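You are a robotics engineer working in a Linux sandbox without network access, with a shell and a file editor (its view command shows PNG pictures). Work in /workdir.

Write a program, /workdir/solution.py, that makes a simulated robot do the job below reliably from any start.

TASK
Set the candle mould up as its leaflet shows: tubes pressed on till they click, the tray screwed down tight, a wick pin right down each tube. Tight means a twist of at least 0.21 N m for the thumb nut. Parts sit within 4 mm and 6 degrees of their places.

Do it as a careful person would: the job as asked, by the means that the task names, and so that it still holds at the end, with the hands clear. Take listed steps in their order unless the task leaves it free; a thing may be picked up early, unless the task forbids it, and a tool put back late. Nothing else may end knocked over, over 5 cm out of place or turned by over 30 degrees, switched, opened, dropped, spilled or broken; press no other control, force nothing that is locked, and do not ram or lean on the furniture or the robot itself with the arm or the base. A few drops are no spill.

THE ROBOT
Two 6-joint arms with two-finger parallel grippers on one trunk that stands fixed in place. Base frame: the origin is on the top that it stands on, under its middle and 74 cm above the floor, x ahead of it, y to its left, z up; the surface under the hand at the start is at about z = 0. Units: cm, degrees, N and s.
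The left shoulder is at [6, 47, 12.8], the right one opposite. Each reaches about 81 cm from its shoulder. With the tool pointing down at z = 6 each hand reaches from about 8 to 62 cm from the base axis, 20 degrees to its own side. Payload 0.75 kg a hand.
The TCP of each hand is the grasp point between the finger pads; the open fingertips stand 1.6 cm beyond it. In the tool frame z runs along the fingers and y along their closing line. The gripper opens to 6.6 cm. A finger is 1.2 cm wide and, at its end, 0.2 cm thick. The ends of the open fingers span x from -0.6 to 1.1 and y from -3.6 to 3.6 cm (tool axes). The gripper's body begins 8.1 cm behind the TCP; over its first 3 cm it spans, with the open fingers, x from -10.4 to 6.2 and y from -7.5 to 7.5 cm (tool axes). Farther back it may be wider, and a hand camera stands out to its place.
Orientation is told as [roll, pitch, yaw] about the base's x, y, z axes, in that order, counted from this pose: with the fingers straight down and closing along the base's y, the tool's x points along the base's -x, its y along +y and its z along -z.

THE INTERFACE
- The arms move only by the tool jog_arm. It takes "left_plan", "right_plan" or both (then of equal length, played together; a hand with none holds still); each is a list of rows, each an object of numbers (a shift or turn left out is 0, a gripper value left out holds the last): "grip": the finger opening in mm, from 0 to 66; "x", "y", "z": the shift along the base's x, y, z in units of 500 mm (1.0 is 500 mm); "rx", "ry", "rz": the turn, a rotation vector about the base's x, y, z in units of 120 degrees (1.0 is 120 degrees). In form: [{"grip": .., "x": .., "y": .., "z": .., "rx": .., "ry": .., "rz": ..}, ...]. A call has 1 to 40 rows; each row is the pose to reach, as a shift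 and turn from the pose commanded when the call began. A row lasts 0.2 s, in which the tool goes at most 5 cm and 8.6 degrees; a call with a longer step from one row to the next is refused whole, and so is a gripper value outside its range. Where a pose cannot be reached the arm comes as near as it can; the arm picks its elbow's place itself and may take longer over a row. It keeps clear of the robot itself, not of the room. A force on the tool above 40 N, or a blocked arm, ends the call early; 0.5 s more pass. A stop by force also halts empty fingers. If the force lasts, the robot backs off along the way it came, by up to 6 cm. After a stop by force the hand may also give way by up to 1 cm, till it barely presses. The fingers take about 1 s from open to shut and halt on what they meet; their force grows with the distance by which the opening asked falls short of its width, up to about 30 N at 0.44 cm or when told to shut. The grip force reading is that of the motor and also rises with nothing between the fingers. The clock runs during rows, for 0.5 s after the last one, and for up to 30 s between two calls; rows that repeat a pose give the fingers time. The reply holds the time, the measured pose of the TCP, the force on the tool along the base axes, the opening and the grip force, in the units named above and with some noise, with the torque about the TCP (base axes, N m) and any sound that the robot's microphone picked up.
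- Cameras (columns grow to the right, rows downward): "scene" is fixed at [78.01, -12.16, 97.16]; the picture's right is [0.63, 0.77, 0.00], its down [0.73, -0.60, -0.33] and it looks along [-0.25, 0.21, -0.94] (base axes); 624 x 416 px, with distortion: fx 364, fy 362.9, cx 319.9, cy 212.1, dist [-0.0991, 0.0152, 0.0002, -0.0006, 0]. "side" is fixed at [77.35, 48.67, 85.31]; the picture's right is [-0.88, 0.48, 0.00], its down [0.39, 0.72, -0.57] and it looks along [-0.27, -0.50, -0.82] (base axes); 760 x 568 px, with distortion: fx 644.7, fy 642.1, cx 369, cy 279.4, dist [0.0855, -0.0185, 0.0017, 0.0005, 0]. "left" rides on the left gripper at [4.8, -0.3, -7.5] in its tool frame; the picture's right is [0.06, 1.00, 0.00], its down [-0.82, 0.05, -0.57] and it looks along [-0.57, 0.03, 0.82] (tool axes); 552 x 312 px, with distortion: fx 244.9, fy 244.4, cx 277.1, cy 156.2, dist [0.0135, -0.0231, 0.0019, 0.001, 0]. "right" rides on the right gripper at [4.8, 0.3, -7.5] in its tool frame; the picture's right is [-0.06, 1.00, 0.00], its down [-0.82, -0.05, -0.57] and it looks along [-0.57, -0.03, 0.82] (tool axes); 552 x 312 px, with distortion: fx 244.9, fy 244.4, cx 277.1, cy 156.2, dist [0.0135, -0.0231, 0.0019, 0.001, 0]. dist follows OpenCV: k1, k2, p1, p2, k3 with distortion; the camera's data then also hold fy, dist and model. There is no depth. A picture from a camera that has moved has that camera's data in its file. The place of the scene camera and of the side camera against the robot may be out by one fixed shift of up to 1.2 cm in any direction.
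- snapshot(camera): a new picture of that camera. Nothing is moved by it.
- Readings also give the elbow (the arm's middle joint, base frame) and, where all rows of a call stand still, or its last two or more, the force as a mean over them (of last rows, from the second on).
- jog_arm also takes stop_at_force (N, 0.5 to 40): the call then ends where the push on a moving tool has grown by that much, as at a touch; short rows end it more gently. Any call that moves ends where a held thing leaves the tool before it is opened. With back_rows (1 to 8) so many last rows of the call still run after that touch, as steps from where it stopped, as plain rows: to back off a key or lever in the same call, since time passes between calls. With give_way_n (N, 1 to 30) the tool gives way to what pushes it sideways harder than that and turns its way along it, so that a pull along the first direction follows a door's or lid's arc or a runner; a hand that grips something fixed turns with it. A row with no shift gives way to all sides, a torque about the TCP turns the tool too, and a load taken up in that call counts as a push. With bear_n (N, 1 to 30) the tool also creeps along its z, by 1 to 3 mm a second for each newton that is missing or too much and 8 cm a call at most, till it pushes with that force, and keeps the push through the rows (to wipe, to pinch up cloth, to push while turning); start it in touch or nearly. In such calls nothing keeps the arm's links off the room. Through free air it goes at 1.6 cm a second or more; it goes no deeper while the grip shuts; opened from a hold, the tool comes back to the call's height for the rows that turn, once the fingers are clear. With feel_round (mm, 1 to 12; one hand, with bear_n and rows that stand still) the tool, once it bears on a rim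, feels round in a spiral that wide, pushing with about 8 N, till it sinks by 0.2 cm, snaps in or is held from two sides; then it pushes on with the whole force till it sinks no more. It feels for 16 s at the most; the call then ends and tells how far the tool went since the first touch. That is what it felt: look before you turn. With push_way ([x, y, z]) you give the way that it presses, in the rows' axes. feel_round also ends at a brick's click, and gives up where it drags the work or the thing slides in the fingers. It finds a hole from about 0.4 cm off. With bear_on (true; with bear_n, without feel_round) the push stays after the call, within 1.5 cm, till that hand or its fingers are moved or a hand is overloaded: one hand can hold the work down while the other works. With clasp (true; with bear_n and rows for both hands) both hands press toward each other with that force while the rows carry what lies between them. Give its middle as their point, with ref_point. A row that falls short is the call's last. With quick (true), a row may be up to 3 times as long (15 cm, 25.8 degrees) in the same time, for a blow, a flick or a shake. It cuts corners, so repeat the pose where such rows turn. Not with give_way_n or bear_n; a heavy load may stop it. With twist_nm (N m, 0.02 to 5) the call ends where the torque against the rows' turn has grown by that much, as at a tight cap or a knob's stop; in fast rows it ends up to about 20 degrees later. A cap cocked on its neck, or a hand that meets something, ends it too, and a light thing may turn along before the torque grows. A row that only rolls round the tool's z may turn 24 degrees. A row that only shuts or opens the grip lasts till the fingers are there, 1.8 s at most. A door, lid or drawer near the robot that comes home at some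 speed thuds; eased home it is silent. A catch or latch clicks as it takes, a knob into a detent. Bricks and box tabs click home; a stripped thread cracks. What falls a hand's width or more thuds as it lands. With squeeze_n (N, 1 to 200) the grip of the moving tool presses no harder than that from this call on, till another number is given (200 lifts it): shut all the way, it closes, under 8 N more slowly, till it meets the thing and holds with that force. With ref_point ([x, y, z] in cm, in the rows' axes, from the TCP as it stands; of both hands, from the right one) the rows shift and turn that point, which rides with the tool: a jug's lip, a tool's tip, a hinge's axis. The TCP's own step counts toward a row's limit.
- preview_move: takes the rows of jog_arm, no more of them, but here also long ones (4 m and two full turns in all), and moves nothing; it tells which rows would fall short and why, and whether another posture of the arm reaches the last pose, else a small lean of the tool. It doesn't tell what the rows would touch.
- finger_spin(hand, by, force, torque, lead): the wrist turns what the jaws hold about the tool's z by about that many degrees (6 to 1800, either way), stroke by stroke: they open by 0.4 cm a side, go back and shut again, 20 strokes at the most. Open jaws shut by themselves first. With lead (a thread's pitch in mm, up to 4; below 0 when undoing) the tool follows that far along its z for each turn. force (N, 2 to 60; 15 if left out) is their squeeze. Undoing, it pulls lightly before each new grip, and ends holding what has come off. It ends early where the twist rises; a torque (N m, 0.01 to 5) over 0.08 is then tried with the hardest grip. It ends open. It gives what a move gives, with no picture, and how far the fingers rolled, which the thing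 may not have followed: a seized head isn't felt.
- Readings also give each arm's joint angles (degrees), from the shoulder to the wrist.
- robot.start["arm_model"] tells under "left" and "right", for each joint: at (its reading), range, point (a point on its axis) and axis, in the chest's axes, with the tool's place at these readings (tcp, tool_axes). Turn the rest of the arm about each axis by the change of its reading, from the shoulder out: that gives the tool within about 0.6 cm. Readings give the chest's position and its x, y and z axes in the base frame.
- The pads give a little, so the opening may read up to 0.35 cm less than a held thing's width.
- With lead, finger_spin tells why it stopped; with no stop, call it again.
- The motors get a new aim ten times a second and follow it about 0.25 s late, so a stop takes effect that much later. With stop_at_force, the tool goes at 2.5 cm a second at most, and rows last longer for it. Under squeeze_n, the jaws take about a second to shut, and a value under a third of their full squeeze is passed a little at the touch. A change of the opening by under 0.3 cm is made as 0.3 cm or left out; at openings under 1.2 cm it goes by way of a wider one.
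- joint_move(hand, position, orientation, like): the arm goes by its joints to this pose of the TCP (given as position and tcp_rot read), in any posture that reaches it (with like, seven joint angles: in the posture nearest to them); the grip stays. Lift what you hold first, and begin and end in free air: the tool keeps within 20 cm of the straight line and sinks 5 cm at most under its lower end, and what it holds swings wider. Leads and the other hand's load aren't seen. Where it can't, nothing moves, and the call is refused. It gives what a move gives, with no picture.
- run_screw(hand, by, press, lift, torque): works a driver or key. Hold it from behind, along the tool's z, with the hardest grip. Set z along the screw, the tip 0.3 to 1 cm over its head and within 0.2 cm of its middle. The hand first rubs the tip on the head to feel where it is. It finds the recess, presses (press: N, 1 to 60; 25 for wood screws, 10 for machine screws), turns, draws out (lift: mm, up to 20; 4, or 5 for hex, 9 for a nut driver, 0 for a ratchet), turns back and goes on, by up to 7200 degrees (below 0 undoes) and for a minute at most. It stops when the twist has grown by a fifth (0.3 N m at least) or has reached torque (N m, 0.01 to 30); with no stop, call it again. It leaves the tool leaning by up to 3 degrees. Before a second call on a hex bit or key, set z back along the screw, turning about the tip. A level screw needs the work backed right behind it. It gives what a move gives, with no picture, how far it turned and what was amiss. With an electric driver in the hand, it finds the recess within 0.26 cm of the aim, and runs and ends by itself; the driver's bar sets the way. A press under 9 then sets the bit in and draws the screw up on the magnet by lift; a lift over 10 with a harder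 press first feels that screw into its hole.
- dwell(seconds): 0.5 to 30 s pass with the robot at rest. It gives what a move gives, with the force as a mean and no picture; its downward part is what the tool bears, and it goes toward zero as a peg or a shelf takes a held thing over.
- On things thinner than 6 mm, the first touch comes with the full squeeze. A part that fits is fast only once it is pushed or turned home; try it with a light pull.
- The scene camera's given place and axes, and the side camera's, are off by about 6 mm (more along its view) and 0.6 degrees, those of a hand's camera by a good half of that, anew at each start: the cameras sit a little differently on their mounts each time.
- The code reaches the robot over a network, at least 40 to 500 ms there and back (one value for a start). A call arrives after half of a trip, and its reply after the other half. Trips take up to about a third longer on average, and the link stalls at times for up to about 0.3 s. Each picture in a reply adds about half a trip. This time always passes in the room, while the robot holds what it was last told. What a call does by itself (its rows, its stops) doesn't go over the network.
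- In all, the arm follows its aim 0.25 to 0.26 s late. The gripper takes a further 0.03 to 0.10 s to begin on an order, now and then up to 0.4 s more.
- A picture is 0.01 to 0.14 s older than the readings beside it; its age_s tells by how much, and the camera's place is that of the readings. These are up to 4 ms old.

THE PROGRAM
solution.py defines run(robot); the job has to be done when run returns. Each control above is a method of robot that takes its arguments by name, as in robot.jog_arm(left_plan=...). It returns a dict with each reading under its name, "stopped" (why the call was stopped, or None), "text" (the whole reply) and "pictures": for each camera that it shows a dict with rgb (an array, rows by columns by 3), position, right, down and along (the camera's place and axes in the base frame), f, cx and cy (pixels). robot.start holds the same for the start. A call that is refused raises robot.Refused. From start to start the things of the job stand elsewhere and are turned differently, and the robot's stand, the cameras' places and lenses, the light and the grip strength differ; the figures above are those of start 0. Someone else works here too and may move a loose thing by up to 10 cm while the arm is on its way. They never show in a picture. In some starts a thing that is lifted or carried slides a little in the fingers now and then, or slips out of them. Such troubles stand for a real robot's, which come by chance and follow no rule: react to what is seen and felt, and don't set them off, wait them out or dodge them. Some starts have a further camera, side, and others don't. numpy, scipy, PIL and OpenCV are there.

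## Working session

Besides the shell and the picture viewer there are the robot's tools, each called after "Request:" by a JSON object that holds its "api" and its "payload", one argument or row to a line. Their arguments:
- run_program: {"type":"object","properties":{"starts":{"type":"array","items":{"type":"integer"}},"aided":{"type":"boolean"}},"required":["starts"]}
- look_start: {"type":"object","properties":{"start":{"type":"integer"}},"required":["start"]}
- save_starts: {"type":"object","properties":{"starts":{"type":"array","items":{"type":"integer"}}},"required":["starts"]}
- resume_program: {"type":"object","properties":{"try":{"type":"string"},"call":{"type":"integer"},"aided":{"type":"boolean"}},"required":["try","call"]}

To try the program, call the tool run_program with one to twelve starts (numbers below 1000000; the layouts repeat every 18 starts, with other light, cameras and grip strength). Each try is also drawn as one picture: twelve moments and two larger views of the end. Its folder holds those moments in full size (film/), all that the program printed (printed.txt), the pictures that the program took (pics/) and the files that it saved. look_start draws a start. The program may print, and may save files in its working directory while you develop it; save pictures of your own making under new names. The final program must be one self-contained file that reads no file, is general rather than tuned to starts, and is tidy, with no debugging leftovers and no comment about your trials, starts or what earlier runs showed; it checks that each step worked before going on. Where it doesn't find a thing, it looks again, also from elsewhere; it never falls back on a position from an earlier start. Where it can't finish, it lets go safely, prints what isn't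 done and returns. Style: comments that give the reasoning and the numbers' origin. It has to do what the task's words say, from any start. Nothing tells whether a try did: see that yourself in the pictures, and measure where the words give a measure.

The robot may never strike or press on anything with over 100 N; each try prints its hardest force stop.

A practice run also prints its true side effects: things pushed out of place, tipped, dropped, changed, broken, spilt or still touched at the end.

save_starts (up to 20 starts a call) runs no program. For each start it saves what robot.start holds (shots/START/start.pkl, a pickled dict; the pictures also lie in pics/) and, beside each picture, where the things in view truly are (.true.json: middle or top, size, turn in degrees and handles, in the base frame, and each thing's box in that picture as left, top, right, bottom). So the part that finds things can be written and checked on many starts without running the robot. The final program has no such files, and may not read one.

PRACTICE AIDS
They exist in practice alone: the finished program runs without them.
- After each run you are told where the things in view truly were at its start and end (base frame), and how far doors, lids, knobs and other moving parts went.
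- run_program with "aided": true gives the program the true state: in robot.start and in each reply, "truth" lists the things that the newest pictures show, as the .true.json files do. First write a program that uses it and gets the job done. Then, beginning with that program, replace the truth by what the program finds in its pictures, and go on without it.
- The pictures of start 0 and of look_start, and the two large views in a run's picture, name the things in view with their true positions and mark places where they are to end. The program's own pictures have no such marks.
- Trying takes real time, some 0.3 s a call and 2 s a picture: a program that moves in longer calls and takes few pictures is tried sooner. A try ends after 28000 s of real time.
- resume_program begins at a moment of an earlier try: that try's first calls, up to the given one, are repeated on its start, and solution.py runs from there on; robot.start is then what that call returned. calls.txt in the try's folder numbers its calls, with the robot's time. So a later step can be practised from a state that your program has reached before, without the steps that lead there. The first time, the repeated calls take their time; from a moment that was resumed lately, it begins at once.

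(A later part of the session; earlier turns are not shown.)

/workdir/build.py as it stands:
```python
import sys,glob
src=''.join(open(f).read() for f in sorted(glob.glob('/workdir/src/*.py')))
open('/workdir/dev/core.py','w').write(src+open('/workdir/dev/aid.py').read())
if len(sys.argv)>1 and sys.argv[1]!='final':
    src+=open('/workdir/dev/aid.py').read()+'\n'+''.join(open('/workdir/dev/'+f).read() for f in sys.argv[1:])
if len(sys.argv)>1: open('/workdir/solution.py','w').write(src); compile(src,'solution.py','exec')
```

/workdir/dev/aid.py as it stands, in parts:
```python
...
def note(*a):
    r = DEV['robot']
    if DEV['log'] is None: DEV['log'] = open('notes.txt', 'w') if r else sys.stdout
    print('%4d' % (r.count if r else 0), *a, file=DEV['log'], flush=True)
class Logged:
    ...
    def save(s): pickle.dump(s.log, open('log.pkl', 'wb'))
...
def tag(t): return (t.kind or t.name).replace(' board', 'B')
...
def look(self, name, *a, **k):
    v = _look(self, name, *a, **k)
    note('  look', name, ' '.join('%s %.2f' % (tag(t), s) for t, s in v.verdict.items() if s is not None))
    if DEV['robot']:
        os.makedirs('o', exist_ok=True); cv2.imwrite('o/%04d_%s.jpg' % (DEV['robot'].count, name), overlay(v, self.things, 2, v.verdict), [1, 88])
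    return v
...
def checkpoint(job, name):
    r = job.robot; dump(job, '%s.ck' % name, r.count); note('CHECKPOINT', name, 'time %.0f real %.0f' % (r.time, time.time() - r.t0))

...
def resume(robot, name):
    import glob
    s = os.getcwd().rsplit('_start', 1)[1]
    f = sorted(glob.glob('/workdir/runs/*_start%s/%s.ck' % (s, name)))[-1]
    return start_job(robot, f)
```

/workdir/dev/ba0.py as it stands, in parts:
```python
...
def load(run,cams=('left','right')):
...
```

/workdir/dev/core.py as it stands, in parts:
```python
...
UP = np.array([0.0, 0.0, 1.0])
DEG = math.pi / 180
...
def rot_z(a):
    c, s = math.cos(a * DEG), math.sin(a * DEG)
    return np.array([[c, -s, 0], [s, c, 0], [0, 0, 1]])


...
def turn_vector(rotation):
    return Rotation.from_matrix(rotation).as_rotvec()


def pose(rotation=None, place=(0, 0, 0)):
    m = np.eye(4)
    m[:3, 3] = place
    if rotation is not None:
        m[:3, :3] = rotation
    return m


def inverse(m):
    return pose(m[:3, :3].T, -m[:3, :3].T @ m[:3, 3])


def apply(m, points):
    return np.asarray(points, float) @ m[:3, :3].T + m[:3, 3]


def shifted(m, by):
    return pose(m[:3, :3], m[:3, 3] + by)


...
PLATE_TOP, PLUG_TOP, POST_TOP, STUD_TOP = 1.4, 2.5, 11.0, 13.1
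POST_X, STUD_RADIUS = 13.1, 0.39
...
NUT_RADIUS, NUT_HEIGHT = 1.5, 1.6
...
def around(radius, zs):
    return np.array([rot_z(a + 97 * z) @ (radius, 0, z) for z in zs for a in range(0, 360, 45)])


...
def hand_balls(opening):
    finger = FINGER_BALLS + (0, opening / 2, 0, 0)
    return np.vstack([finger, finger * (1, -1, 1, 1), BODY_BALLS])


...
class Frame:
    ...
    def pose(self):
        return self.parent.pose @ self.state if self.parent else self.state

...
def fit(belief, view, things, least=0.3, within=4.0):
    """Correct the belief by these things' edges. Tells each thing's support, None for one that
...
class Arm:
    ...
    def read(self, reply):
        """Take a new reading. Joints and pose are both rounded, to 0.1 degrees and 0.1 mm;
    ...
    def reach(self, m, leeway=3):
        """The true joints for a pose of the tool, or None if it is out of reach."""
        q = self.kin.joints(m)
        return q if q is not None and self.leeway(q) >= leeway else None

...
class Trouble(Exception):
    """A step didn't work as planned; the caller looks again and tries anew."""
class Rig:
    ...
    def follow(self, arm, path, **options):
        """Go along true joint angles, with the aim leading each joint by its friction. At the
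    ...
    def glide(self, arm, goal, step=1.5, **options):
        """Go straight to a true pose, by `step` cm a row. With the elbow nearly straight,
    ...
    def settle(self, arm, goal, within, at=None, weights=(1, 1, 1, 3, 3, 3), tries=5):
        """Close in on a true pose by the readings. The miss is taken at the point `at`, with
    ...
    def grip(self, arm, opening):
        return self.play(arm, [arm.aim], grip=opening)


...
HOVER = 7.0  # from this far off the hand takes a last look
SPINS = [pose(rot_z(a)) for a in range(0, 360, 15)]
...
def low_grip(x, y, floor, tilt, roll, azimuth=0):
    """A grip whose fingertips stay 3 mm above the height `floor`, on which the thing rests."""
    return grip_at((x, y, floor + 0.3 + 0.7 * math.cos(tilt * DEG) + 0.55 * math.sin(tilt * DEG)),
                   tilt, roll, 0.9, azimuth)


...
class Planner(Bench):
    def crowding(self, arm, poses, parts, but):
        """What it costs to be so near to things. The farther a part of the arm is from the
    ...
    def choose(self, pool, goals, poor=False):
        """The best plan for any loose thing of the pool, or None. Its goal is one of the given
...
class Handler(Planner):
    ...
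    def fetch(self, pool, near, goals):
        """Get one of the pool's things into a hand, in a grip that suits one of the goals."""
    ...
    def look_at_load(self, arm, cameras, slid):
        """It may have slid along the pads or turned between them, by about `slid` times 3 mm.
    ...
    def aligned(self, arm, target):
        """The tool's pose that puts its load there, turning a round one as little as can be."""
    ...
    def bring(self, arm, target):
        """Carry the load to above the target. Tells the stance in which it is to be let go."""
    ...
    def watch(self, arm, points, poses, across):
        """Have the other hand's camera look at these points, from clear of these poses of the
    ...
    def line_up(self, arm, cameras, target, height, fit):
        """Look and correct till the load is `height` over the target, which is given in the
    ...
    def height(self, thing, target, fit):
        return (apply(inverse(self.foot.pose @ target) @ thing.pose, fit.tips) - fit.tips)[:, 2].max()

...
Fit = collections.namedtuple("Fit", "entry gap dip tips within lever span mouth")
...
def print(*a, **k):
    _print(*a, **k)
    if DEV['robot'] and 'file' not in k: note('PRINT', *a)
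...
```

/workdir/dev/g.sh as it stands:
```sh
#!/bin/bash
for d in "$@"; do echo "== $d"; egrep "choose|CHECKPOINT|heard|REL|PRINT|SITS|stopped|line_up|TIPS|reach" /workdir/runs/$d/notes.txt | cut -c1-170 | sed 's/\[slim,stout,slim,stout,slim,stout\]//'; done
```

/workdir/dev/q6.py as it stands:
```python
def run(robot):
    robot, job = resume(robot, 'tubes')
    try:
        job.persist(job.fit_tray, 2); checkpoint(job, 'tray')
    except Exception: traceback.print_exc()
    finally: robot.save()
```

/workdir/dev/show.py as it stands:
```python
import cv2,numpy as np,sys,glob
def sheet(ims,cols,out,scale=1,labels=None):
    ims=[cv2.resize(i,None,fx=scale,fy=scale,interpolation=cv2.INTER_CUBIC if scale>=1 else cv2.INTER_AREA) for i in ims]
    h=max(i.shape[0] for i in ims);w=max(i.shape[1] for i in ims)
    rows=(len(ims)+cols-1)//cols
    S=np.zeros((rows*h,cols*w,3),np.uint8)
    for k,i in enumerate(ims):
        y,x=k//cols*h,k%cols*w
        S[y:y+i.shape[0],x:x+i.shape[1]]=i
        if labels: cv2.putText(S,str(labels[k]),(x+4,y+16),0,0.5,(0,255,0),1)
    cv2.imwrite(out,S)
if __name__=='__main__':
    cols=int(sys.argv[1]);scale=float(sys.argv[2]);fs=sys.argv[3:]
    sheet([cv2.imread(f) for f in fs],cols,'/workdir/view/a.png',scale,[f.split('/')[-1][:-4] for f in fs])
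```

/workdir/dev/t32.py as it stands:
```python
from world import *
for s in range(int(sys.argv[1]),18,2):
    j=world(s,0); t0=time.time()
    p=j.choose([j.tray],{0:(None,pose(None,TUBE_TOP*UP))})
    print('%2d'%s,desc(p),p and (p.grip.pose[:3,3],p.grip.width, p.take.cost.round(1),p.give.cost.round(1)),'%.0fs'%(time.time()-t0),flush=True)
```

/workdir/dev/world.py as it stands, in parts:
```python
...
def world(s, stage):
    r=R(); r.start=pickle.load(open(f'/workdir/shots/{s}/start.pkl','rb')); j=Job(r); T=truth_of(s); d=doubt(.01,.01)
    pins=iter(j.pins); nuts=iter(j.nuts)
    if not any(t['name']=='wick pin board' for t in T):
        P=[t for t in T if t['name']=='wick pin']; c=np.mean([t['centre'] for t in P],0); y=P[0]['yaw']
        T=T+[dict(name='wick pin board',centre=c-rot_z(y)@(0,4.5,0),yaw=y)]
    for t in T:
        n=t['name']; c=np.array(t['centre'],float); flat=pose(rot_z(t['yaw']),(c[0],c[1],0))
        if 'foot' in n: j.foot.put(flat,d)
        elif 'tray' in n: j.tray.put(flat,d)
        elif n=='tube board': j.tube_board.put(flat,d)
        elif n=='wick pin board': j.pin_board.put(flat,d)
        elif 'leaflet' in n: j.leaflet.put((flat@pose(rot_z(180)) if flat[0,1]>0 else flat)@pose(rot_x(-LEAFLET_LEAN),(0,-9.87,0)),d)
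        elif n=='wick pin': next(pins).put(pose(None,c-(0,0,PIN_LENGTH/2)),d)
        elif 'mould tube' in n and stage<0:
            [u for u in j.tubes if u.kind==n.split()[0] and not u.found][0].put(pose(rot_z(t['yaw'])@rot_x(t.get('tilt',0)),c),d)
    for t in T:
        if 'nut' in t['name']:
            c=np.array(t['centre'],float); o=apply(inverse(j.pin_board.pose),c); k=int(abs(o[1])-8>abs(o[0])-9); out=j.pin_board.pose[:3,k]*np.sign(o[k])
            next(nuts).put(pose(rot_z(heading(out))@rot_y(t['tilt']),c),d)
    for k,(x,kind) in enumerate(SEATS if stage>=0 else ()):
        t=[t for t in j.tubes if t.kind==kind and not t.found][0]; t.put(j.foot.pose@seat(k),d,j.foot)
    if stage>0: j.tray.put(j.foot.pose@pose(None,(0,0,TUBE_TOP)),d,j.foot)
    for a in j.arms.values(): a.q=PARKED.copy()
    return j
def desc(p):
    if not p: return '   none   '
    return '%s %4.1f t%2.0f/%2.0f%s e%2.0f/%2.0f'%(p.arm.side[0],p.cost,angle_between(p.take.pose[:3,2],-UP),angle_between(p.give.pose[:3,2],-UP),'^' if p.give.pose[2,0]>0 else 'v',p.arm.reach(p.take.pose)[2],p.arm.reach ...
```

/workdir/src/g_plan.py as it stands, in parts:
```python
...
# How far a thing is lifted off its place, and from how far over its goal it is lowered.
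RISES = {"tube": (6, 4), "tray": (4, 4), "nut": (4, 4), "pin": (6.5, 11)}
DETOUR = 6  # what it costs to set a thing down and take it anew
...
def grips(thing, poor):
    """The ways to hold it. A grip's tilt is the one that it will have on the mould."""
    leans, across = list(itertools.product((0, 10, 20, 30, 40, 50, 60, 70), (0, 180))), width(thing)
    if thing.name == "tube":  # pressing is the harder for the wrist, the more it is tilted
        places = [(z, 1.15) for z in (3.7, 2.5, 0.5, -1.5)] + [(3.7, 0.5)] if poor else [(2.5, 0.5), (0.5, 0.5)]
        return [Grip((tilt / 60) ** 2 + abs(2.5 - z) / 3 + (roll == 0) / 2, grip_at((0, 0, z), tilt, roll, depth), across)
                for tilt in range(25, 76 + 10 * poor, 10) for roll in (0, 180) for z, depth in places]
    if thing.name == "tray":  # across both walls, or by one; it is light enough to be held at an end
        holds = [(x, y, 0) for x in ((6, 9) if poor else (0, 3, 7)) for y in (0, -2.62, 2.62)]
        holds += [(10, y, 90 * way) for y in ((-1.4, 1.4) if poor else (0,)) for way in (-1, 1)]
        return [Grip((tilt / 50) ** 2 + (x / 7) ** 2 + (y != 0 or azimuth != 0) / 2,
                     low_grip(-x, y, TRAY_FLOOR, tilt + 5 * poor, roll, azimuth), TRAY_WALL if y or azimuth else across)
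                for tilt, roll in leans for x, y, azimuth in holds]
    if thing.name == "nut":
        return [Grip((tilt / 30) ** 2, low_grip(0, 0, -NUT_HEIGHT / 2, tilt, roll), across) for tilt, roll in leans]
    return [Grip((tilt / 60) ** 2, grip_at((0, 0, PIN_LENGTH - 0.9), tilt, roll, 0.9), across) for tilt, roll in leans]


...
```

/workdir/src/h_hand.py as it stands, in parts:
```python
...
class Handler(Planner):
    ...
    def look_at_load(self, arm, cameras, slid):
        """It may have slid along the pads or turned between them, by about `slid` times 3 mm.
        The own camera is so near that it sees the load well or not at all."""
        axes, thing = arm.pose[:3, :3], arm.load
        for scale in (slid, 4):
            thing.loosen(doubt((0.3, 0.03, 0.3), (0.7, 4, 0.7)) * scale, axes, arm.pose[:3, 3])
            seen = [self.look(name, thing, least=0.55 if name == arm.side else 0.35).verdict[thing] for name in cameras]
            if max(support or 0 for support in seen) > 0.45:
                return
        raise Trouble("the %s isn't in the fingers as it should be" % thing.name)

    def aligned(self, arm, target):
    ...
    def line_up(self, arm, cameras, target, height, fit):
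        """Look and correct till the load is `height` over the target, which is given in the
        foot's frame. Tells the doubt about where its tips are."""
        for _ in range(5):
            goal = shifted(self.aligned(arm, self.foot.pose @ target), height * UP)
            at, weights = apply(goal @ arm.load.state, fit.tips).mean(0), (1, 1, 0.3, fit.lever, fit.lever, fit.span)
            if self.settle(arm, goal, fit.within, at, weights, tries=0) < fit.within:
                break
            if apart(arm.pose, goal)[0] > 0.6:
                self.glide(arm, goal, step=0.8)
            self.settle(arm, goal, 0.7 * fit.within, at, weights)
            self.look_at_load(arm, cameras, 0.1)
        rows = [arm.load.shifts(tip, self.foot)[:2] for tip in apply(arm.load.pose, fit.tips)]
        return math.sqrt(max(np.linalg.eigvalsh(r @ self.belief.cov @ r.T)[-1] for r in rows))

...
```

```bash
cd /workdir && head -3 runs/023_start3/calls.txt; tail -3 runs/023_start3/calls.txt; tail -12 runs/023_start3/notes.txt | cut -c1-200; cat runs/023_start3/printed.txt | cut -c1-300 | head -20
python3 - <<'E'
import re
p='/workdir/src/g_plan.py'; s=open(p).read()
s=s.replace('"tray": (4, 4)','"tray": (4, 6.5)').replace('(x / 7) ** 2 + (y != 0','(x / 4) ** 2 + (y != 0')
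open(p,'w').write(s)
E
python3 build.py; cd dev; (OMP_NUM_THREADS=1 python3 t32.py 0 > /tmp/a0 & OMP_NUM_THREADS=1 python3 t32.py 1 > /tmp/a1; wait); sort -n /tmp/a0 /tmp/a1
```

```text
1 17.6 s joint_move
2 18.4 s joint_move
3 22.4 s jog_arm
261 451.6 s jog_arm
262 451.6 s snapshot
263 451.9 s snapshot
 255    TIPS [ 0.05 -0.04  2.31] [0.05 0.01 2.37] tilt [-0.13 -0.32]
 257   look right foot 0.74 pinB 0.85 tray 0.87
 258   look left foot 0.67 tray 0.77
 258    TIPS [0.07 0.04 0.96] [0.07 0.08 1.01] tilt [-0.11 -0.58]
 258   height tray [ 0.    0.   11.15]/180  -> 1.01 (0.0s)
 259 > let_go left foot
 260   grip left 1.20 -> open 1.19 6.60 (0.8s)
 262   look right foot 0.78 pinB 0.84 tray 0.85
 263   look left foot 0.97 pinB 0.83 tray 0.97
 263 REL tray [-0.04  0.04 -0.18] tilt [-0.09  0.22]
 263 SITS True
 263 CHECKPOINT tray time 452 real 55
   0   choose [tray]  -> None (0.9s)
   0   choose [tray]  -> Plan(10.5 right tray take 5.3 [58.02  0.22  2.1 ]/50 give 0.7 [41.65 -0.65 13.25]/50) goal 0 (0.5s)
   0   choose [tray]  -> Plan(10.8 left tray take 6.6 [59.94  9.41  1.81]/40 give 0.0 [43.85  7.66 12.96]/40) goal 0 (0.9s)
   0   choose [tray]  -> Plan(2.2 left tray take 1.4 [47.16  7.    1.93]/30 give 0.0 [32.33  5.28 13.08]/30) goal 0 (0.6s)
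   0   choose [tray]  -> Plan(3.8 right tray take 1.5 [57.87 -8.28  1.81]/40 give 0.6 [47.02 -7.21 12.96]/40) goal 0 (0.5s)
   0   choose [tray]  -> Plan(4.6 left tray take 3.4 [58.59  7.64  1.81]/40 give 0.0 [44.39  9.38 12.96]/40) goal 0 (0.5s)
   0   choose [tray]  -> Plan(4.6 right tray take 2.2 [53.91 -6.2   1.81]/40 give 0.7 [40.48 -3.71 12.96]/40) goal 0 (0.6s)
   0   choose [tray]  -> Plan(4.8 left tray take 2.5 [53.41  8.87  1.81]/40 give 0.6 [38.81  9.   12.96]/40) goal 0 (0.6s)
   0   choose [tray]  -> Plan(4.8 right tray take 2.5 [55.96 -4.17  1.81]/40 give 0.6 [41.88 -4.27 12.96]/40) goal 0 (0.5s)
   0   choose [tray]  -> Plan(5.8 left tray take 3.4 [54.95  7.95  1.81]/40 give 0.6 [41.61  9.67 12.96]/40) goal 0 (0.5s)
   0   choose [tray]  -> Plan(6.9 left tray take 2.6 [58.17 10.25  2.19]/40 give 0.1 [48.3  12.97 13.34]/40) goal 0 (0.5s)
   0   choose [tray]  -> Plan(7.3 left tray take 3.1 [59.05 16.2   1.81]/40 give 0.0 [43.65 13.47 12.96]/40) goal 0 (0.5s)
   0   choose [tray]  -> Plan(7.4 left tray take 5.1 [56.88  7.21  1.81]/40 give 0.6 [39.7   9.38 12.96]/40) goal 0 (0.5s)
   0   choose [tray]  -> Plan(7.5 left tray take 3.2 [58.98 13.55  2.19]/40 give 0.1 [41.87 13.18 13.34]/40) goal 0 (0.6s)
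   0   choose [tray]  -> Plan(7.9 left tray take 5.6 [55.35 10.14  1.81]/40 give 0.6 [42.18  8.91 12.96]/40) goal 0 (0.6s)
   0   choose [tray]  -> Plan(8.0 right tray take 3.7 [59.17 -9.45  2.19]/40 give 0.1 [40.26 -6.24 13.34]/40) goal 0 (0.5s)
   0   choose [tray]  -> Plan(8.1 right tray take 4.4 [58.05 -5.56  2.19]/40 give 0.0 [46.   -8.05 13.34]/40) goal 0 (0.5s)
   0   choose [tray]  -> Plan(9.2 right tray take 4.0 [59.69 -4.92  2.1 ]/50 give 0.6 [49.52 -2.2  13.25]/50) goal 0 (0.5s)
   0   choose [tray]  True -> None (0.6s)
   0   choose [tray]  True -> Plan(10.8 left tray take 6.6 [59.94  9.41  1.81]/40 give 0.0 [43.85  7.66 12.96]/40) goal 0 (0.6s)
 0 l  4.8 t40/40^ e57/97 (array([-3.81, -2.62,  1.81]), 0.2, np.float64(2.5), np.float64(0.6)) 1s
 1 l  7.5 t40/40v e51/95 (array([-7.35, -2.62,  2.19]), 0.2, np.float64(3.2), np.float64(0.1)) 1s
 2 r  4.6 t40/40^ e56/88 (array([-3.81,  2.62,  1.81]), 0.2, np.float64(2.2), np.float64(0.7)) 1s
 3 l  2.2 t30/30^ e69/97 (array([-0.71, -2.62,  1.93]), 0.2, np.float64(1.4), np.float64(0.0)) 1s
 4 l  7.3 t40/40^ e53/89 (array([-7.81, -2.62,  1.81]), 0.2, np.float64(3.1), np.float64(0.0)) 1s
 5 l 10.8 t40/40^ e40/93 (array([-7.81, -2.62,  1.81]), 0.2, np.float64(6.6), np.float64(0.0)) 1s
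 6 l  6.9 t40/40v e53/76 (array([-7.35,  2.62,  2.19]), 0.2, np.float64(2.6), np.float64(0.1)) 1s
 7 r  8.1 t40/40v e50/79 (array([-7.35,  0.  ,  2.19]), 5.4, np.float64(4.4), np.float64(0.0)) 0s
 8    none    None 1s
 9 l  4.6 t40/40^ e56/76 (array([-3.81, -0.  ,  1.81]), 5.4, np.float64(3.4), np.float64(0.0)) 1s
10 r  4.8 t40/40^ e48/84 (array([-3.81,  2.62,  1.81]), 0.2, np.float64(2.5), np.float64(0.6)) 0s
11 l  5.8 t40/40^ e57/88 (array([-3.81, -2.62,  1.81]), 0.2, np.float64(3.4), np.float64(0.6)) 1s
12 r  8.0 t40/40v e45/96 (array([-7.35,  2.62,  2.19]), 0.2, np.float64(3.7), np.float64(0.1)) 0s
13 r  9.2 t50/50v e52/64 (array([-7.5 , -2.62,  2.1 ]), 0.2, np.float64(4.0), np.float64(0.6)) 1s
14 r 10.5 t50/50v e46/84 (array([-7.5 ,  2.62,  2.1 ]), 0.2, np.float64(5.3), np.float64(0.7)) 1s
15 l  7.4 t40/40^ e55/105 (array([-3.81, -2.62,  1.81]), 0.2, np.float64(5.1), np.float64(0.6)) 0s
16 l  7.9 t40/40^ e49/90 (array([-3.81, -2.62,  1.81]), 0.2, np.float64(5.6), np.float64(0.6)) 1s
17 r  3.8 t40/40^ e60/75 (array([-3.81, -2.62,  1.81]), 0.2, np.float64(1.5), np.float64(0.6)) 0s
```

```bash
cd /workdir && python3 - <<'E'
p='/workdir/src/h_hand.py'; s=open(p).read()
s=s.replace('''            seen = [self.look(name, thing, least=0.55 if name == arm.side else 0.35).verdict[thing] for name in cameras]
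            if max(support or 0 for support in seen) > 0.45:
                return
''','''            seen = [self.look(name, thing, least=0.55 if name == arm.side else 0.35).verdict[thing] for name in cameras]
            seen = [support for support in seen if support is not None] or [0]
            if (min if scale == 1 else max)(seen) > 0.45:  # a first look has to satisfy all cameras
                return
''')
s=s.replace('''            self.settle(arm, goal, 0.7 * fit.within, at, weights)
            self.look_at_load''','''            if self.settle(arm, goal, 0.7 * fit.within, at, weights) > 0.4:
                raise Trouble("something holds the %s back" % arm.load.name)
            self.look_at_load''')
open(p,'w').write(s)
p='/workdir/dev/aid.py'; s=open(p).read()
s+='''
_lal = Handler.look_at_load
def lal(self, arm, cameras, slid):
    th = arm.load; before = th.state
    try: _lal(self, arm, cameras, slid)
    finally:
        d = th.state @ inverse(before); note('   LOAD', tag(th), 'slid', slid, 'moved', d[:3, 3], turn_vector(d[:3, :3]) / DEG, 'open %.2f' % arm.opening, 't %.0f' % (self.robot.time))
Handler.look_at_load = lal
'''
open(p,'w').write(s)
E
python3 build.py q6.py; sed -i 's/TIPS|reach/TIPS|LOAD|reach/' dev/g.sh
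```

```text
(no output)
```

Request:
{"api": "resume_program", "payload": {
  "try": "021_start14",
  "call": 315
}}

```text
start 14: the program ran to its end; ended at 684 s after 59 calls; force stops 0; side effects: none; picture: runs/025_start14/film.png
truly, at the start (base frame, cm): candle mould foot middle [44.4, 6.8, 6.6], turned -91.0 degrees; pouring tray middle [62.6, 6.7, 0.8], turned -106.0 degrees; wick pin middle [46.6, 26.1, 6.9], turned 88.0 degrees; wick pin middle [46.8, 30.5, 6.9], turned 88.0 degrees; wick pin middle [46.9, 34.9, 6.9], turned 88.0 degrees; wick pin middle [47.1, 39.3, 6.9], turned 88.0 degrees; slim mould tube middle [70.7, -37.0, 1.4], turned -44.0 degrees; stout mould tube middle [59.7, -5.0, 2.4], turned -102.0 degrees; stout mould tube middle [35.0, -28.0, 2.1], turned 4.0 degrees; slim mould tube middle [45.1, -18.2, 2.3], turned -123.0 degrees; thumb nut middle [50.9, 26.3, 1.7], turned 149.0 degrees; thumb nut middle [55.7, 40.5, 1.7], turned 118.0 degrees; candle mould leaflet middle [22.7, 0.3, 13.3], turned 106.0 degrees; wick pin board middle [51.4, 32.5, 2.7], turned 88.0 degrees; tube board middle [53.9, -21.0, 1.3], turned 85.0 degrees
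truly, at the end (base frame, cm): candle mould foot middle [44.4, 6.8, 6.6], turned -91.0 degrees; pouring tray middle [44.3, 6.9, 11.9], turned -91.0 degrees; wick pin middle [46.6, 26.1, 6.9], turned 88.0 degrees; wick pin middle [46.8, 30.5, 6.9], turned 88.0 degrees; wick pin middle [46.9, 34.9, 6.9], turned 88.0 degrees; wick pin middle [47.1, 39.3, 6.9], turned 88.0 degrees; slim mould tube middle [44.5, 14.6, 6.4], turned -6.0 degrees; stout mould tube middle [44.4, 9.6, 6.4], turned 114.0 degrees; stout mould tube middle [44.3, 4.0, 6.4], turned 179.0 degrees; slim mould tube middle [44.2, -1.0, 6.4], turned 44.0 degrees; thumb nut middle [50.9, 26.3, 1.7], turned 149.0 degrees; thumb nut middle [55.7, 40.5, 1.7], turned 118.0 degrees; tube board middle [53.9, -21.0, 1.3], turned 85.0 degrees; wick pin board middle [51.4, 32.5, 2.7], turned 88.0 degrees; candle mould leaflet middle [22.7, 0.4, 13.3], turned 106.0 degrees
```

```bash
cd /workdir && dev/g.sh 025_start14
```

```text
== 025_start14
 319   choose [tray]  -> Plan(10.8 left tray take 2.2 [64.83 16.06  2.23]/30 give 1.4 [43.89 16.33 13.41]/30) goal 0 (0.5s)
 329    LOAD tray slid 1 moved [ 0.11  0.02 -0.34] [-2.48 -2.95 -0.01] open 0.18 t 624
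 337    LOAD tray slid 1 moved [-0.08 -0.02  0.43] [ 0.3   2.1  -0.07] open 0.18 t 642
 345    LOAD tray slid 0.1 moved [-0. -0.  0.] [0.03 0.1  0.04] open 0.18 t 652
 352    LOAD tray slid 0.1 moved [-0.  0.  0.] [-0.04 -0.    0.  ] open 0.18 t 660
 359    LOAD tray slid 0.1 moved [ 0.  0. -0.] [ 0.01 -0.    0.01] open 0.18 t 668
 366    LOAD tray slid 0.1 moved [ 0.    0.   -0.01] [-0.   -0.05  0.  ] open 0.18 t 676
 366   line_up left [right,left] [ 0.    0.   11.15]/180 2.35  -> 0.03 (38.3s)
 366    TIPS [ 0.02 -0.04  2.28] [ 0.02 -0.01  2.43] tilt [-0.33 -0.35]
 369    LOAD tray slid 0.4 moved [-0.01  0.    0.  ] [-0.09 -0.15 -0.  ] open 0.18 t 678
 369    TIPS [0.06 0.04 0.63] [ 0.06 -0.02  1.06] tilt [-0.95 -0.43]
 374 REL tray [-0.04 -0.1  -0.13] tilt [0.27 0.82]
 374 SITS True
 374 CHECKPOINT tray time 684 real 92
```

```bash
cd /workdir && cat > dev/t34.py <<'E'
from world import *
import core
core.note=lambda *a: None
for s in range(int(sys.argv[1]),18,2):
    j=world(s,1); t0=time.time(); out=[]
    goals={k:(None,pose(None,(x,0,STUD_TOP+NUT_HEIGHT/2))) for k,x in enumerate((-POST_X,POST_X))}
    for k in goals:
        at=(j.foot.pose@goals[k][1])[:3,3]
        p=j.choose(j.nuts,{k:goals[k]})
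        # least tilt for each arm and the span of turn about the stud
        spans=[]
        for a in j.arms.values():
            row=None
            for tilt in (0,10,20,30,40):
                best=0
                for roll in (0,180):
                    g=low_grip(0,0,-NUT_HEIGHT/2,tilt,roll)
                    ok=[]
                    for az in range(0,360,15):
                        m=pose(rot_z(az),at-UP*1.8)@g; q=a.reach(m,5)
                        ok.append(q is not None and q[2]>45 and j.crowding(a,[m],hand_balls(4),[])<20)
                    n=0
                    for v in ok*2:
                        n=n+1 if v else 0; best=max(best,min(n,24))
                if best>=5: row='%s t%d %d'%(a.side[0],tilt,(best-1)*15); break
            spans.append(row)
        out.append('%s %s%s %s'%(at[:2].round(),desc(p),' detour' if p and isinstance(p.goal,np.ndarray) else '',spans))
    print('%2d'%s,' | '.join(out),'%.0fs'%(time.time()-t0),flush=True)
E
python3 build.py; cd dev; (OMP_NUM_THREADS=1 python3 t34.py 0 > /tmp/a0 & OMP_NUM_THREADS=1 python3 t34.py 1 > /tmp/a1; wait); sort -n /tmp/a0 /tmp/a1
```

```text
Traceback (most recent call last):
  File "/workdir/dev/t34.py", line 9, in <module>
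    p=j.choose(j.nuts,{k:goals[k]})
  File "/workdir/dev/core.py", line 2053, in g
    t = time.time(); r = f(self, *a, **k)
                         ~^^^^^^^^^^^^^^^
  File "/workdir/dev/core.py", line 1675, in choose
    for spot in self.spots(thing) if beginnings else ():
                ~~~~~~~~~~^^^^^^^
  File "/workdir/dev/core.py", line 1654, in spots
    view = self.samples["scene"]
           ~~~~~~~~~~~~^^^^^^^^^
KeyError: 'scene'
Traceback (most recent call last):
  File "/workdir/dev/t34.py", line 9, in <module>
    p=j.choose(j.nuts,{k:goals[k]})
  File "/workdir/dev/core.py", line 2053, in g
    t = time.time(); r = f(self, *a, **k)
                         ~^^^^^^^^^^^^^^^
  File "/workdir/dev/core.py", line 1675, in choose
    for spot in self.spots(thing) if beginnings else ():
                ~~~~~~~~~~^^^^^^^
  File "/workdir/dev/core.py", line 1654, in spots
    view = self.samples["scene"]
           ~~~~~~~~~~~~^^^^^^^^^
KeyError: 'scene'
```

```bash
cd /workdir && sed -i "s/^    for a in j.arms.values(): a.q=PARKED.copy()/    j.view('scene',r.start['pictures']['scene'])\n&/" dev/world.py; cd dev; (OMP_NUM_THREADS=1 python3 t34.py 0 > /tmp/a0 & OMP_NUM_THREADS=1 python3 t34.py 1 > /tmp/a1; wait); sort -n /tmp/a0 /tmp/a1
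```

```text
 0 [41. -8.] l 12.8 t50/50v e68/70 [None, 'r t0 330'] | [42. 18.] l  2.7 t20/20^ e68/73 ['l t0 315', None] 13s
 1 [43. -7.] l 11.0 t11/50v e71/65 [None, 'r t10 150'] | [45. 19.] l  2.8 t20/20^ e61/71 ['l t0 315', None] 7s
 2 [ 42. -13.] l  6.5 t50/50v e72/53 [None, 'r t0 330'] | [45. 13.] l  2.6 t10/10^ e71/65 ['l t0 330', None] 1s
 3 [36. -8.] l  5.6 t50/50v e74/76 ['l t40 60', 'r t0 315'] | [34. 18.] l  1.6 t20/20^ e58/77 ['l t0 330', None] 1s
 4 [44. -8.] l 11.2 t50/50v e141/70 [None, 'r t10 150'] | [47. 18.] l  2.6 t10/10^ e118/66 ['l t0 330', None] 4s
 5 [ 54. -11.] l 13.4 t23/70v e76/48 [None, 'r t30 105'] | [44. 14.] l  2.8 t10/10^ e55/64 ['l t0 330', None] 4s
 6 [43. -7.] l  7.7 t11/50^ e51/73 [None, 'r t10 150'] | [46. 19.] l  2.4 t58/10v e63/65 ['l t0 330', None] 1s
 7 [ 46. -14.] l 12.7 t60/60v e60/49 [None, 'r t0 315'] | [46. 12.] l  2.8 t20/20^ e56/64 ['l t0 330', None] 4s
 8 [ 55. -12.]    none    [None, 'r t20 60'] | [55. 14.] l  3.1 t30/30^ e105/69 ['l t20 90', None] 23s
 9 [40. -7.] l  6.6 t40/40^ e71/66 [None, 'r t0 330'] | [47. 18.] l  2.6 t10/10^ e59/64 ['l t0 315', None] 1s
10 [ 44. -14.] l 10.6 t21/60v e51/54 [None, 'r t0 330'] | [45. 12.] l  2.6 t10/10^ e116/65 ['l t0 330', None] 3s
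11 [42. -7.] l  6.0 t40/40^ e63/63 [None, 'r t0 330'] | [46. 18.] l  2.6 t10/10^ e63/66 ['l t0 315', None] 1s
12 [ 41. -12.] l  7.7 t50/50v e62/55 [None, 'r t0 330'] | [48. 13.] l  2.7 t52/10v e140/57 ['l t10 165', None] 1s
13 [47. -8.] l 13.2 t50/50v e75/61 [None, 'r t10 75'] | [47. 18.] l  2.5 t10/10^ e67/64 ['l t0 330', None] 12s
14 [45. 20.] l  2.4 t10/10^ e64/80 ['l t0 315', None] | [44. -6.] l  4.0 t40/40^ e88/57 [None, 'r t10 120'] 1s
15 [49. -5.] l 13.9 t60/60v e97/64 [None, 'r t20 60'] | [38. 19.] l  2.4 t10/10^ e70/75 ['l t0 330', None] 15s
16 [45. -8.] l 13.3 t50/50v e63/65 [None, 'r t10 150'] | [45. 18.] l  2.6 t20/20^ e57/71 ['l t0 315', None] 11s
17 [ 44. -16.] l 15.2 t60/60v e123/41 [None, 'r t0 315'] | [44. 10.] l  2.7 t20/20^ e106/63 ['l t0 330', None] 6s
```

```bash
cd /workdir && cat >> dev/aid.py <<'E'
def truth(job, cam='scene', what='nut', label=''):
    r = job.robot.snapshot(camera=cam); T = r.get('truth') or []
    f = [t for t in T if 'foot' in t['name']]
    if not f: note('TRUTH none', [t['name'] for t in T]); return
    F = pose(rot_z(f[0]['yaw']), (*f[0]['centre'][:2], 0)); F = F if F[:3, 0] @ job.foot.pose[:3, 0] > 0 else F @ SPINS[12]
    note('TRUTH', label, 'foot', f[0]['centre'], f[0]['yaw'], *['| %s %s yaw %s tilt %s' % (t['name'][:9], apply(inverse(F), t['centre']), t.get('yaw'), t.get('tilt')) for t in T if what in t['name'] and t['centre'][2] > 5 and abs(apply(inverse(F), t['centre'])[1]) < 4])
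E
cat > dev/q7.py <<'E'
def run(robot):
    robot, job = resume(robot, 'tray')
    try:
        k = min((-POST_X, POST_X), key=lambda x: -apply(job.foot.pose, (x, 0, 0))[1])
        target = pose(None, (k, 0, STUD_TOP + NUT_HEIGHT / 2))
        plan = job.fetch(job.nuts, job.pin_board.place, {0: (None, target)}); arm = plan.arm
        fit = Fit(0, 0.4, 0.3, [-NUT_HEIGHT / 2 * UP], 0.06, 3, 0.1, around(0.8, [-1.2, 0]))
        give = job.bring(arm, job.foot.pose @ target); arm.exit = give.way
        cameras = job.watch(arm, apply(job.foot.pose @ target, fit.mouth), [shifted(give.pose, d * give.way) for d in (0, HOVER)], arm.side)
        job.look_at_load(arm, cameras, 1)
        job.line_up(arm, cameras, target, 0.4, fit); truth(job, cameras[0])
        job.cams = cameras; job.target = target; job.fit = fit
        checkpoint(job, 'nut_over')
        for i in range(5):
            job.glide(arm, shifted(arm.pose, -0.25 * UP), step=0.3)
            job.look_at_load(arm, cameras, 0.3); job.height(arm.load, target, fit); note('F', arm.force, arm.pose[:3, 3]); truth(job, cameras[0])
        checkpoint(job, 'nut_on')
    except Exception: traceback.print_exc()
    finally: robot.save()
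E
python3 build.py q7.py; sed -i 's/TIPS|LOAD|reach/TIPS|LOAD|TRUTH| F |reach/' dev/g.sh
```

```text
(no output)
```

Request:
{"api": "resume_program", "payload": {
  "try": "025_start14",
  "call": 374,
  "aided": true
}}

```text
start 14: the program ran to its end; ended at 764 s after 69 calls; force stops 0; side effects: taper nut1 is still touched; picture: runs/026_start14/film.png
truly, at the start (base frame, cm): candle mould foot middle [44.4, 6.8, 6.6], turned -91.0 degrees; pouring tray middle [62.6, 6.7, 0.8], turned -106.0 degrees; wick pin middle [46.6, 26.1, 6.9], turned 88.0 degrees; wick pin middle [46.8, 30.5, 6.9], turned 88.0 degrees; wick pin middle [46.9, 34.9, 6.9], turned 88.0 degrees; wick pin middle [47.1, 39.3, 6.9], turned 88.0 degrees; slim mould tube middle [70.7, -37.0, 1.4], turned -44.0 degrees; stout mould tube middle [59.7, -5.0, 2.4], turned -102.0 degrees; stout mould tube middle [35.0, -28.0, 2.1], turned 4.0 degrees; slim mould tube middle [45.1, -18.2, 2.3], turned -123.0 degrees; thumb nut middle [50.9, 26.3, 1.7], turned 149.0 degrees; thumb nut middle [55.7, 40.5, 1.7], turned 118.0 degrees; candle mould leaflet middle [22.7, 0.3, 13.3], turned 106.0 degrees; wick pin board middle [51.4, 32.5, 2.7], turned 88.0 degrees; tube board middle [53.9, -21.0, 1.3], turned 85.0 degrees
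truly, at the end (base frame, cm): candle mould foot middle [44.4, 6.8, 6.6], turned -91.0 degrees; pouring tray middle [44.3, 6.9, 11.9], turned -91.0 degrees; wick pin middle [46.6, 26.1, 6.9], turned 88.0 degrees; wick pin middle [46.8, 30.5, 6.9], turned 88.0 degrees; wick pin middle [46.9, 34.9, 6.9], turned 88.0 degrees; wick pin middle [47.1, 39.3, 6.9], turned 88.0 degrees; slim mould tube middle [44.5, 14.6, 6.4], turned -6.0 degrees; stout mould tube middle [44.4, 9.6, 6.4], turned 114.0 degrees; stout mould tube middle [44.3, 4.0, 6.4], turned 179.0 degrees; slim mould tube middle [44.2, -1.0, 6.4], turned 44.0 degrees; thumb nut middle [50.9, 26.3, 1.7], turned 149.0 degrees; thumb nut middle [44.6, 19.6, 13.7], turned 171.0 degrees; wick pin board middle [51.4, 32.5, 2.7], turned 88.0 degrees; candle mould leaflet middle [22.7, 0.4, 13.3], turned 106.0 degrees; tube board middle [53.9, -21.0, 1.3], turned 85.0 degrees
```

```bash
cd /workdir && dev/g.sh 026_start14; python3 dev/show.py 2 0.6 $(ls runs/026_start14/o/* | tail -2)
```

```text
== 026_start14
 378   choose [nut,nut,nut]  -> Plan(1.2 left nut take 1.1 [55.55 40.35  2.93]/10 give 0.0 [44.54 19.4  15.05]/10) goal 0 (0.7s)
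 389    LOAD nut slid 1 moved [-0.03  0.01  0.06] [-0.9  -4.75 -0.14] open 2.91 t 709
 394    LOAD nut slid 1 moved [ 0.04 -0.04 -0.15] [-1.4   2.42 -0.45] open 2.91 t 720
 402    LOAD nut slid 0.1 moved [-0.03 -0.02  0.04] [-0.38 -0.43 -0.15] open 2.91 t 730
 409    LOAD nut slid 0.1 moved [-0.01 -0.01  0.03] [-0.26 -0.14 -0.07] open 2.91 t 738
 416    LOAD nut slid 0.1 moved [-0.01 -0.    0.02] [-0.15  0.04 -0.05] open 2.91 t 746
 422    LOAD nut slid 0.1 moved [-0.01 -0.01  0.02] [-0.14 -0.06 -0.05] open 2.91 t 752
 422   line_up left [right,left] [13.1  0.  13.9]/180 0.40  -> 0.02 (35.0s)
 422    TIPS [-0.    0.01  0.38] tilt [-0.13 -0.5 ]
 423 TRUTH  foot [44.4, 6.8, 6.6] -91.0 | thumb nut [13.    0.13 14.4 ] yaw 170.0 tilt 1
 423 CHECKPOINT nut_over time 752 real 75
 426    LOAD nut slid 0.3 moved [ 0.   -0.   -0.03] [-0.01  1.22 -0.01] open 2.91 t 754
 426    TIPS [-0.08 -0.02  0.2 ] tilt [ 1.02 -0.58]
 426 F [-3.9  2.4 -3.6] [44.11 19.82 15.25]
 427 TRUTH  foot [44.4, 6.8, 6.6] -91.0 | thumb nut [12.9   0.03 14.2 ] yaw 170.0 tilt 1
 430    LOAD nut slid 0.3 moved [-0.02 -0.   -0.01] [-0.04 -0.14 -0.02] open 2.91 t 756
 430    TIPS [-0.07 -0.13 -0.12] tilt [ 0.73 -0.55]
 430 F [-3.2  2.3 -2.9] [44.21 19.81 14.92]
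 431 TRUTH  foot [44.4, 6.8, 6.6] -91.0 | thumb nut [12.9  -0.07 13.9 ] yaw 170.0 tilt 1
 434    LOAD nut slid 0.3 moved [ 0.17  0.01 -0.09] [-0.24 -4.8  -0.02] open 2.91 t 759
 434    TIPS [-0.15 -0.1  -0.11] tilt [-3.9  -0.18]
 434 F [ 6.8 -4.5  4.3] [44.2  19.71 14.84]
 435 TRUTH  foot [44.4, 6.8, 6.6] -91.0 | thumb nut [12.8   0.02 13.8 ] yaw 171.0 tilt 6
 438    LOAD nut slid 0.3 moved [ 0.11  0.01 -0.09] [ 0.03 -2.91  0.06] open 2.91 t 761
 438    TIPS [-0.24 -0.05 -0.12] tilt [-6.63  0.26]
 438 F [ 4.  -2.5  2. ] [44.15 19.62 14.74]
 439 TRUTH  foot [44.4, 6.8, 6.6] -91.0 | thumb nut [12.8   0.02 13.8 ] yaw 171.0 tilt 13
 442    LOAD nut slid 0.3 moved [ 0.02  0.   -0.01] [ 0.03 -1.71  0.08] open 2.91 t 763
 442    TIPS [-0.19 -0.04 -0.21] tilt [-8.38  0.53]
 442 F [0.9 1.3 1.2] [44.14 19.63 14.65]
 443 TRUTH  foot [44.4, 6.8, 6.6] -91.0 | thumb nut [12.8   0.02 13.7 ] yaw 171.0 tilt 13
 443 CHECKPOINT nut_on time 763 real 99
```

View /workdir/view/a.png

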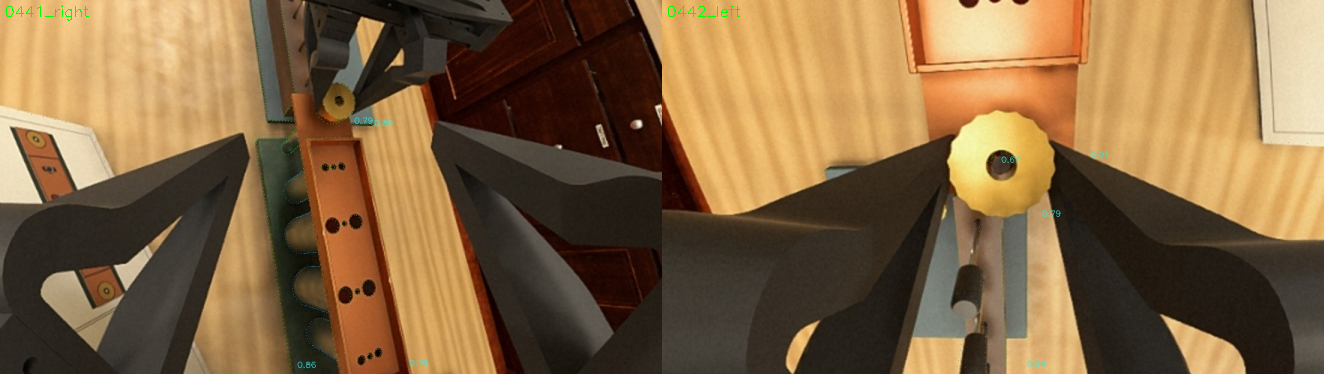

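```bash
cd /workdir && cat > dev/q8.py <<'E'
def about(point, angle): return pose(None, point) @ pose(rot_z(angle)) @ pose(None, -point)
def run(robot):
    robot, job = resume(robot, 'nut_over')
    try:
        arm = job.arms['left']; target, fit = job.target, job.fit; nut = arm.load
        cameras = job.watch(arm, apply(job.foot.pose @ target, fit.mouth), [arm.pose], job.cams[0])
        def see(label, slid=0.3):
            job.look_at_load(arm, cameras, slid); job.height(nut, target, fit); note('F', label, arm.force, arm.torque, arm.pose[:3, 3]); truth(job, cameras[0])
        job.look_at_load(arm, cameras, 0.3)
        job.line_up(arm, cameras, target, 0.12, fit); see('lined')
        checkpoint(job, 'nut_near')
        for h in (-0.05, -0.2, -0.35):
            goal = shifted(job.aligned(arm, job.foot.pose @ target), h * UP)
            job.settle(arm, goal, 0.03, nut.place - 0.8 * UP, (1, 1, 1, 3, 3, 0.1), tries=2); see('h %.2f' % h)
        checkpoint(job, 'nut_touch')
        stud = apply(job.foot.pose @ target, (0, 0, 0)); m0 = arm.pose
        for a0 in (0, 45, 90):
            job.follow(arm, [arm.reach(shifted(about(stud, -a) @ m0, -0.1 * UP), -2) for a in np.arange(a0 + 5, a0 + 46, 5)]); see('turned %d' % (a0 + 45))
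        arm.load = None; job.grip(arm, 4.2); truth(job, cameras[0], label='open'); job.robot.dwell(seconds=1); truth(job, cameras[0], label='open'); job.look(cameras[0])
    except Exception: traceback.print_exc()
    finally: robot.save()
E
python3 build.py q8.py
```

```text
(no output)
```

Request:
{"api": "resume_program", "payload": {
  "try": "026_start14",
  "call": 423,
  "aided": true
}}

```text
start 14: the program ran to its end; ended at 799 s after 51 calls; force stops 0; side effects: none; picture: runs/027_start14/film.png
truly, at the start (base frame, cm): candle mould foot middle [44.4, 6.8, 6.6], turned -91.0 degrees; pouring tray middle [62.6, 6.7, 0.8], turned -106.0 degrees; wick pin middle [46.6, 26.1, 6.9], turned 88.0 degrees; wick pin middle [46.8, 30.5, 6.9], turned 88.0 degrees; wick pin middle [46.9, 34.9, 6.9], turned 88.0 degrees; wick pin middle [47.1, 39.3, 6.9], turned 88.0 degrees; slim mould tube middle [70.7, -37.0, 1.4], turned -44.0 degrees; stout mould tube middle [59.7, -5.0, 2.4], turned -102.0 degrees; stout mould tube middle [35.0, -28.0, 2.1], turned 4.0 degrees; slim mould tube middle [45.1, -18.2, 2.3], turned -123.0 degrees; thumb nut middle [50.9, 26.3, 1.7], turned 149.0 degrees; thumb nut middle [55.7, 40.5, 1.7], turned 118.0 degrees; candle mould leaflet middle [22.7, 0.3, 13.3], turned 106.0 degrees; wick pin board middle [51.4, 32.5, 2.7], turned 88.0 degrees; tube board middle [53.9, -21.0, 1.3], turned 85.0 degrees
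truly, at the end (base frame, cm): candle mould foot middle [44.4, 6.8, 6.6], turned -91.0 degrees; pouring tray middle [44.3, 6.9, 11.9], turned -91.0 degrees; wick pin middle [46.6, 26.1, 6.9], turned 88.0 degrees; wick pin middle [46.8, 30.5, 6.9], turned 88.0 degrees; wick pin middle [46.9, 34.9, 6.9], turned 88.0 degrees; wick pin middle [47.1, 39.3, 6.9], turned 88.0 degrees; slim mould tube middle [44.5, 14.6, 6.4], turned -6.0 degrees; stout mould tube middle [44.4, 9.6, 6.4], turned 114.0 degrees; stout mould tube middle [44.3, 4.0, 6.4], turned 179.0 degrees; slim mould tube middle [44.2, -1.0, 6.4], turned 44.0 degrees; thumb nut middle [50.9, 26.3, 1.7], turned 149.0 degrees; thumb nut middle [44.6, 19.8, 13.0], turned 37.0 degrees; wick pin board middle [51.4, 32.5, 2.7], turned 88.0 degrees; candle mould leaflet middle [22.7, 0.4, 13.3], turned 106.0 degrees; tube board middle [53.9, -21.0, 1.3], turned 85.0 degrees
```

```bash
cd /workdir && dev/g.sh 027_start14; grep " < " runs/027_start14/notes.txt | cut -c1-250;  python3 dev/show.py 2 0.6 $(ls runs/027_start14/o/* | tail -3)
```

```text
== 027_start14
 428    LOAD nut slid 0.3 moved [ 0.04  0.01 -0.08] [-0.08  0.91  0.01] open 2.91 t 763
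 434    LOAD nut slid 0.1 moved [ 0.03  0.   -0.07] [ 0.04 -0.01  0.03] open 2.91 t 770
 437    LOAD nut slid 0.1 moved [ 0.01  0.   -0.04] [0.07 0.15 0.03] open 2.91 t 772
 437   line_up left [right,left] [13.1  0.  13.9]/180 0.12  -> 0.05 (10.8s)
 437    TIPS [-0.02  0.01  0.24] tilt [-0.31 -0.04]
 439    LOAD nut slid 0.3 moved [-0.    0.    0.02] [ 0.05 -0.23  0.03] open 2.91 t 772
 439    TIPS [-0.02  0.01  0.22] tilt [-0.53  0.05]
 439 F lined [-7.   3.8 -5. ] [-0.18 -0.32  0.13] [44.1  19.88 15.13]
 440 TRUTH  foot [44.4, 6.8, 6.6] -91.0 | thumb nut [13.    0.03 14.2 ] yaw 170.0 tilt 1
 440 CHECKPOINT nut_near time 772 real 26
 444    LOAD nut slid 0.3 moved [ 0.08  0.01 -0.01] [-0.01  0.33  0.03] open 2.91 t 776
 444    TIPS [-0.07 -0.   -0.05] tilt [ 0.75 -0.49]
 444 F h -0.05 [-0.9  0.7 -1.5] [ 0.1   0.   -0.06] [44.14 19.94 14.82]
 445 TRUTH  foot [44.4, 6.8, 6.6] -91.0 | thumb nut [13.1   0.03 13.9 ] yaw 171.0 tilt 1
 449    LOAD nut slid 0.3 moved [ 0.01  0.01 -0.02] [-0.07  0.08  0.03] open 2.91 t 780
 449    TIPS [-0.07  0.03 -0.14] tilt [-1.08  0.29]
 449 F h -0.20 [-10.6   5.8  -5.3] [-0.17 -0.31  0.09] [44.08 19.88 14.72]
 450 TRUTH  foot [44.4, 6.8, 6.6] -91.0 | thumb nut [13.    0.03 13.8 ] yaw 171.0 tilt 2
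 454    LOAD nut slid 0.3 moved [ 0.02  0.   -0.02] [0.13 0.38 0.04] open 2.91 t 783
 454    TIPS [-0.12 -0.03 -0.18] tilt [0.24 0.07]
 454 F h -0.35 [-0.8 -0.4  0.1] [0.03 0.26 0.  ] [44.16 19.89 14.64]
 455 TRUTH  foot [44.4, 6.8, 6.6] -91.0 | thumb nut [13.    0.03 13.7 ] yaw 172.0 tilt 1
 455 CHECKPOINT nut_touch time 783 real 46
 458    LOAD nut slid 0.3 moved [-0.13 -0.    0.12] [-0.02 -0.67 -0.01] open 2.91 t 787
 458    TIPS [-0.1  -0.06 -0.41] tilt [-0.14  0.27]
 458 F turned 45 [-5.9  4.3 -4.2] [-0.23 -0.19  0.  ] [44.5  19.63 14.57]
 459 TRUTH  foot [44.4, 6.8, 6.6] -91.0 | thumb nut [13.    0.03 13.5 ] yaw 126.0 tilt 1
 464    LOAD nut slid 0.3 moved [-0.04 -0.01  0.13] [ 1.22 -2.43  0.26] open 2.91 t 791
 464    TIPS [-0.11 -0.19 -0.73] tilt [1.89 2.69]
 464 F turned 90 [ 4.1 -2.4  0.1] [ 0.09  0.32 -0.07] [44.68 19.35 14.4 ]
 465 TRUTH  foot [44.4, 6.8, 6.6] -91.0 | thumb nut [13.    0.03 13.4 ] yaw 82.0 tilt 2
 468    LOAD nut slid 0.3 moved [ 0.19 -0.01 -0.17] [-0.21  1.93 -0.08] open 2.91 t 795
 468    TIPS [-0.06  0.08 -0.71] tilt [ 1.05 -0.29]
 468 F turned 135 [11.8 -8.3  3.7] [0.22 0.27 0.03] [44.45 18.91 14.2 ]
 469 TRUTH  foot [44.4, 6.8, 6.6] -91.0 | thumb nut [13.    0.03 13.1 ] yaw 37.0 tilt 1
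 471 TRUTH open foot [44.4, 6.8, 6.6] -91.0 | thumb nut [13.    0.03 13.  ] yaw 37.0 tilt 0
 473 TRUTH open foot [44.4, 6.8, 6.6] -91.0 | thumb nut [13.    0.03 13.  ] yaw 37.0 tilt 0
```

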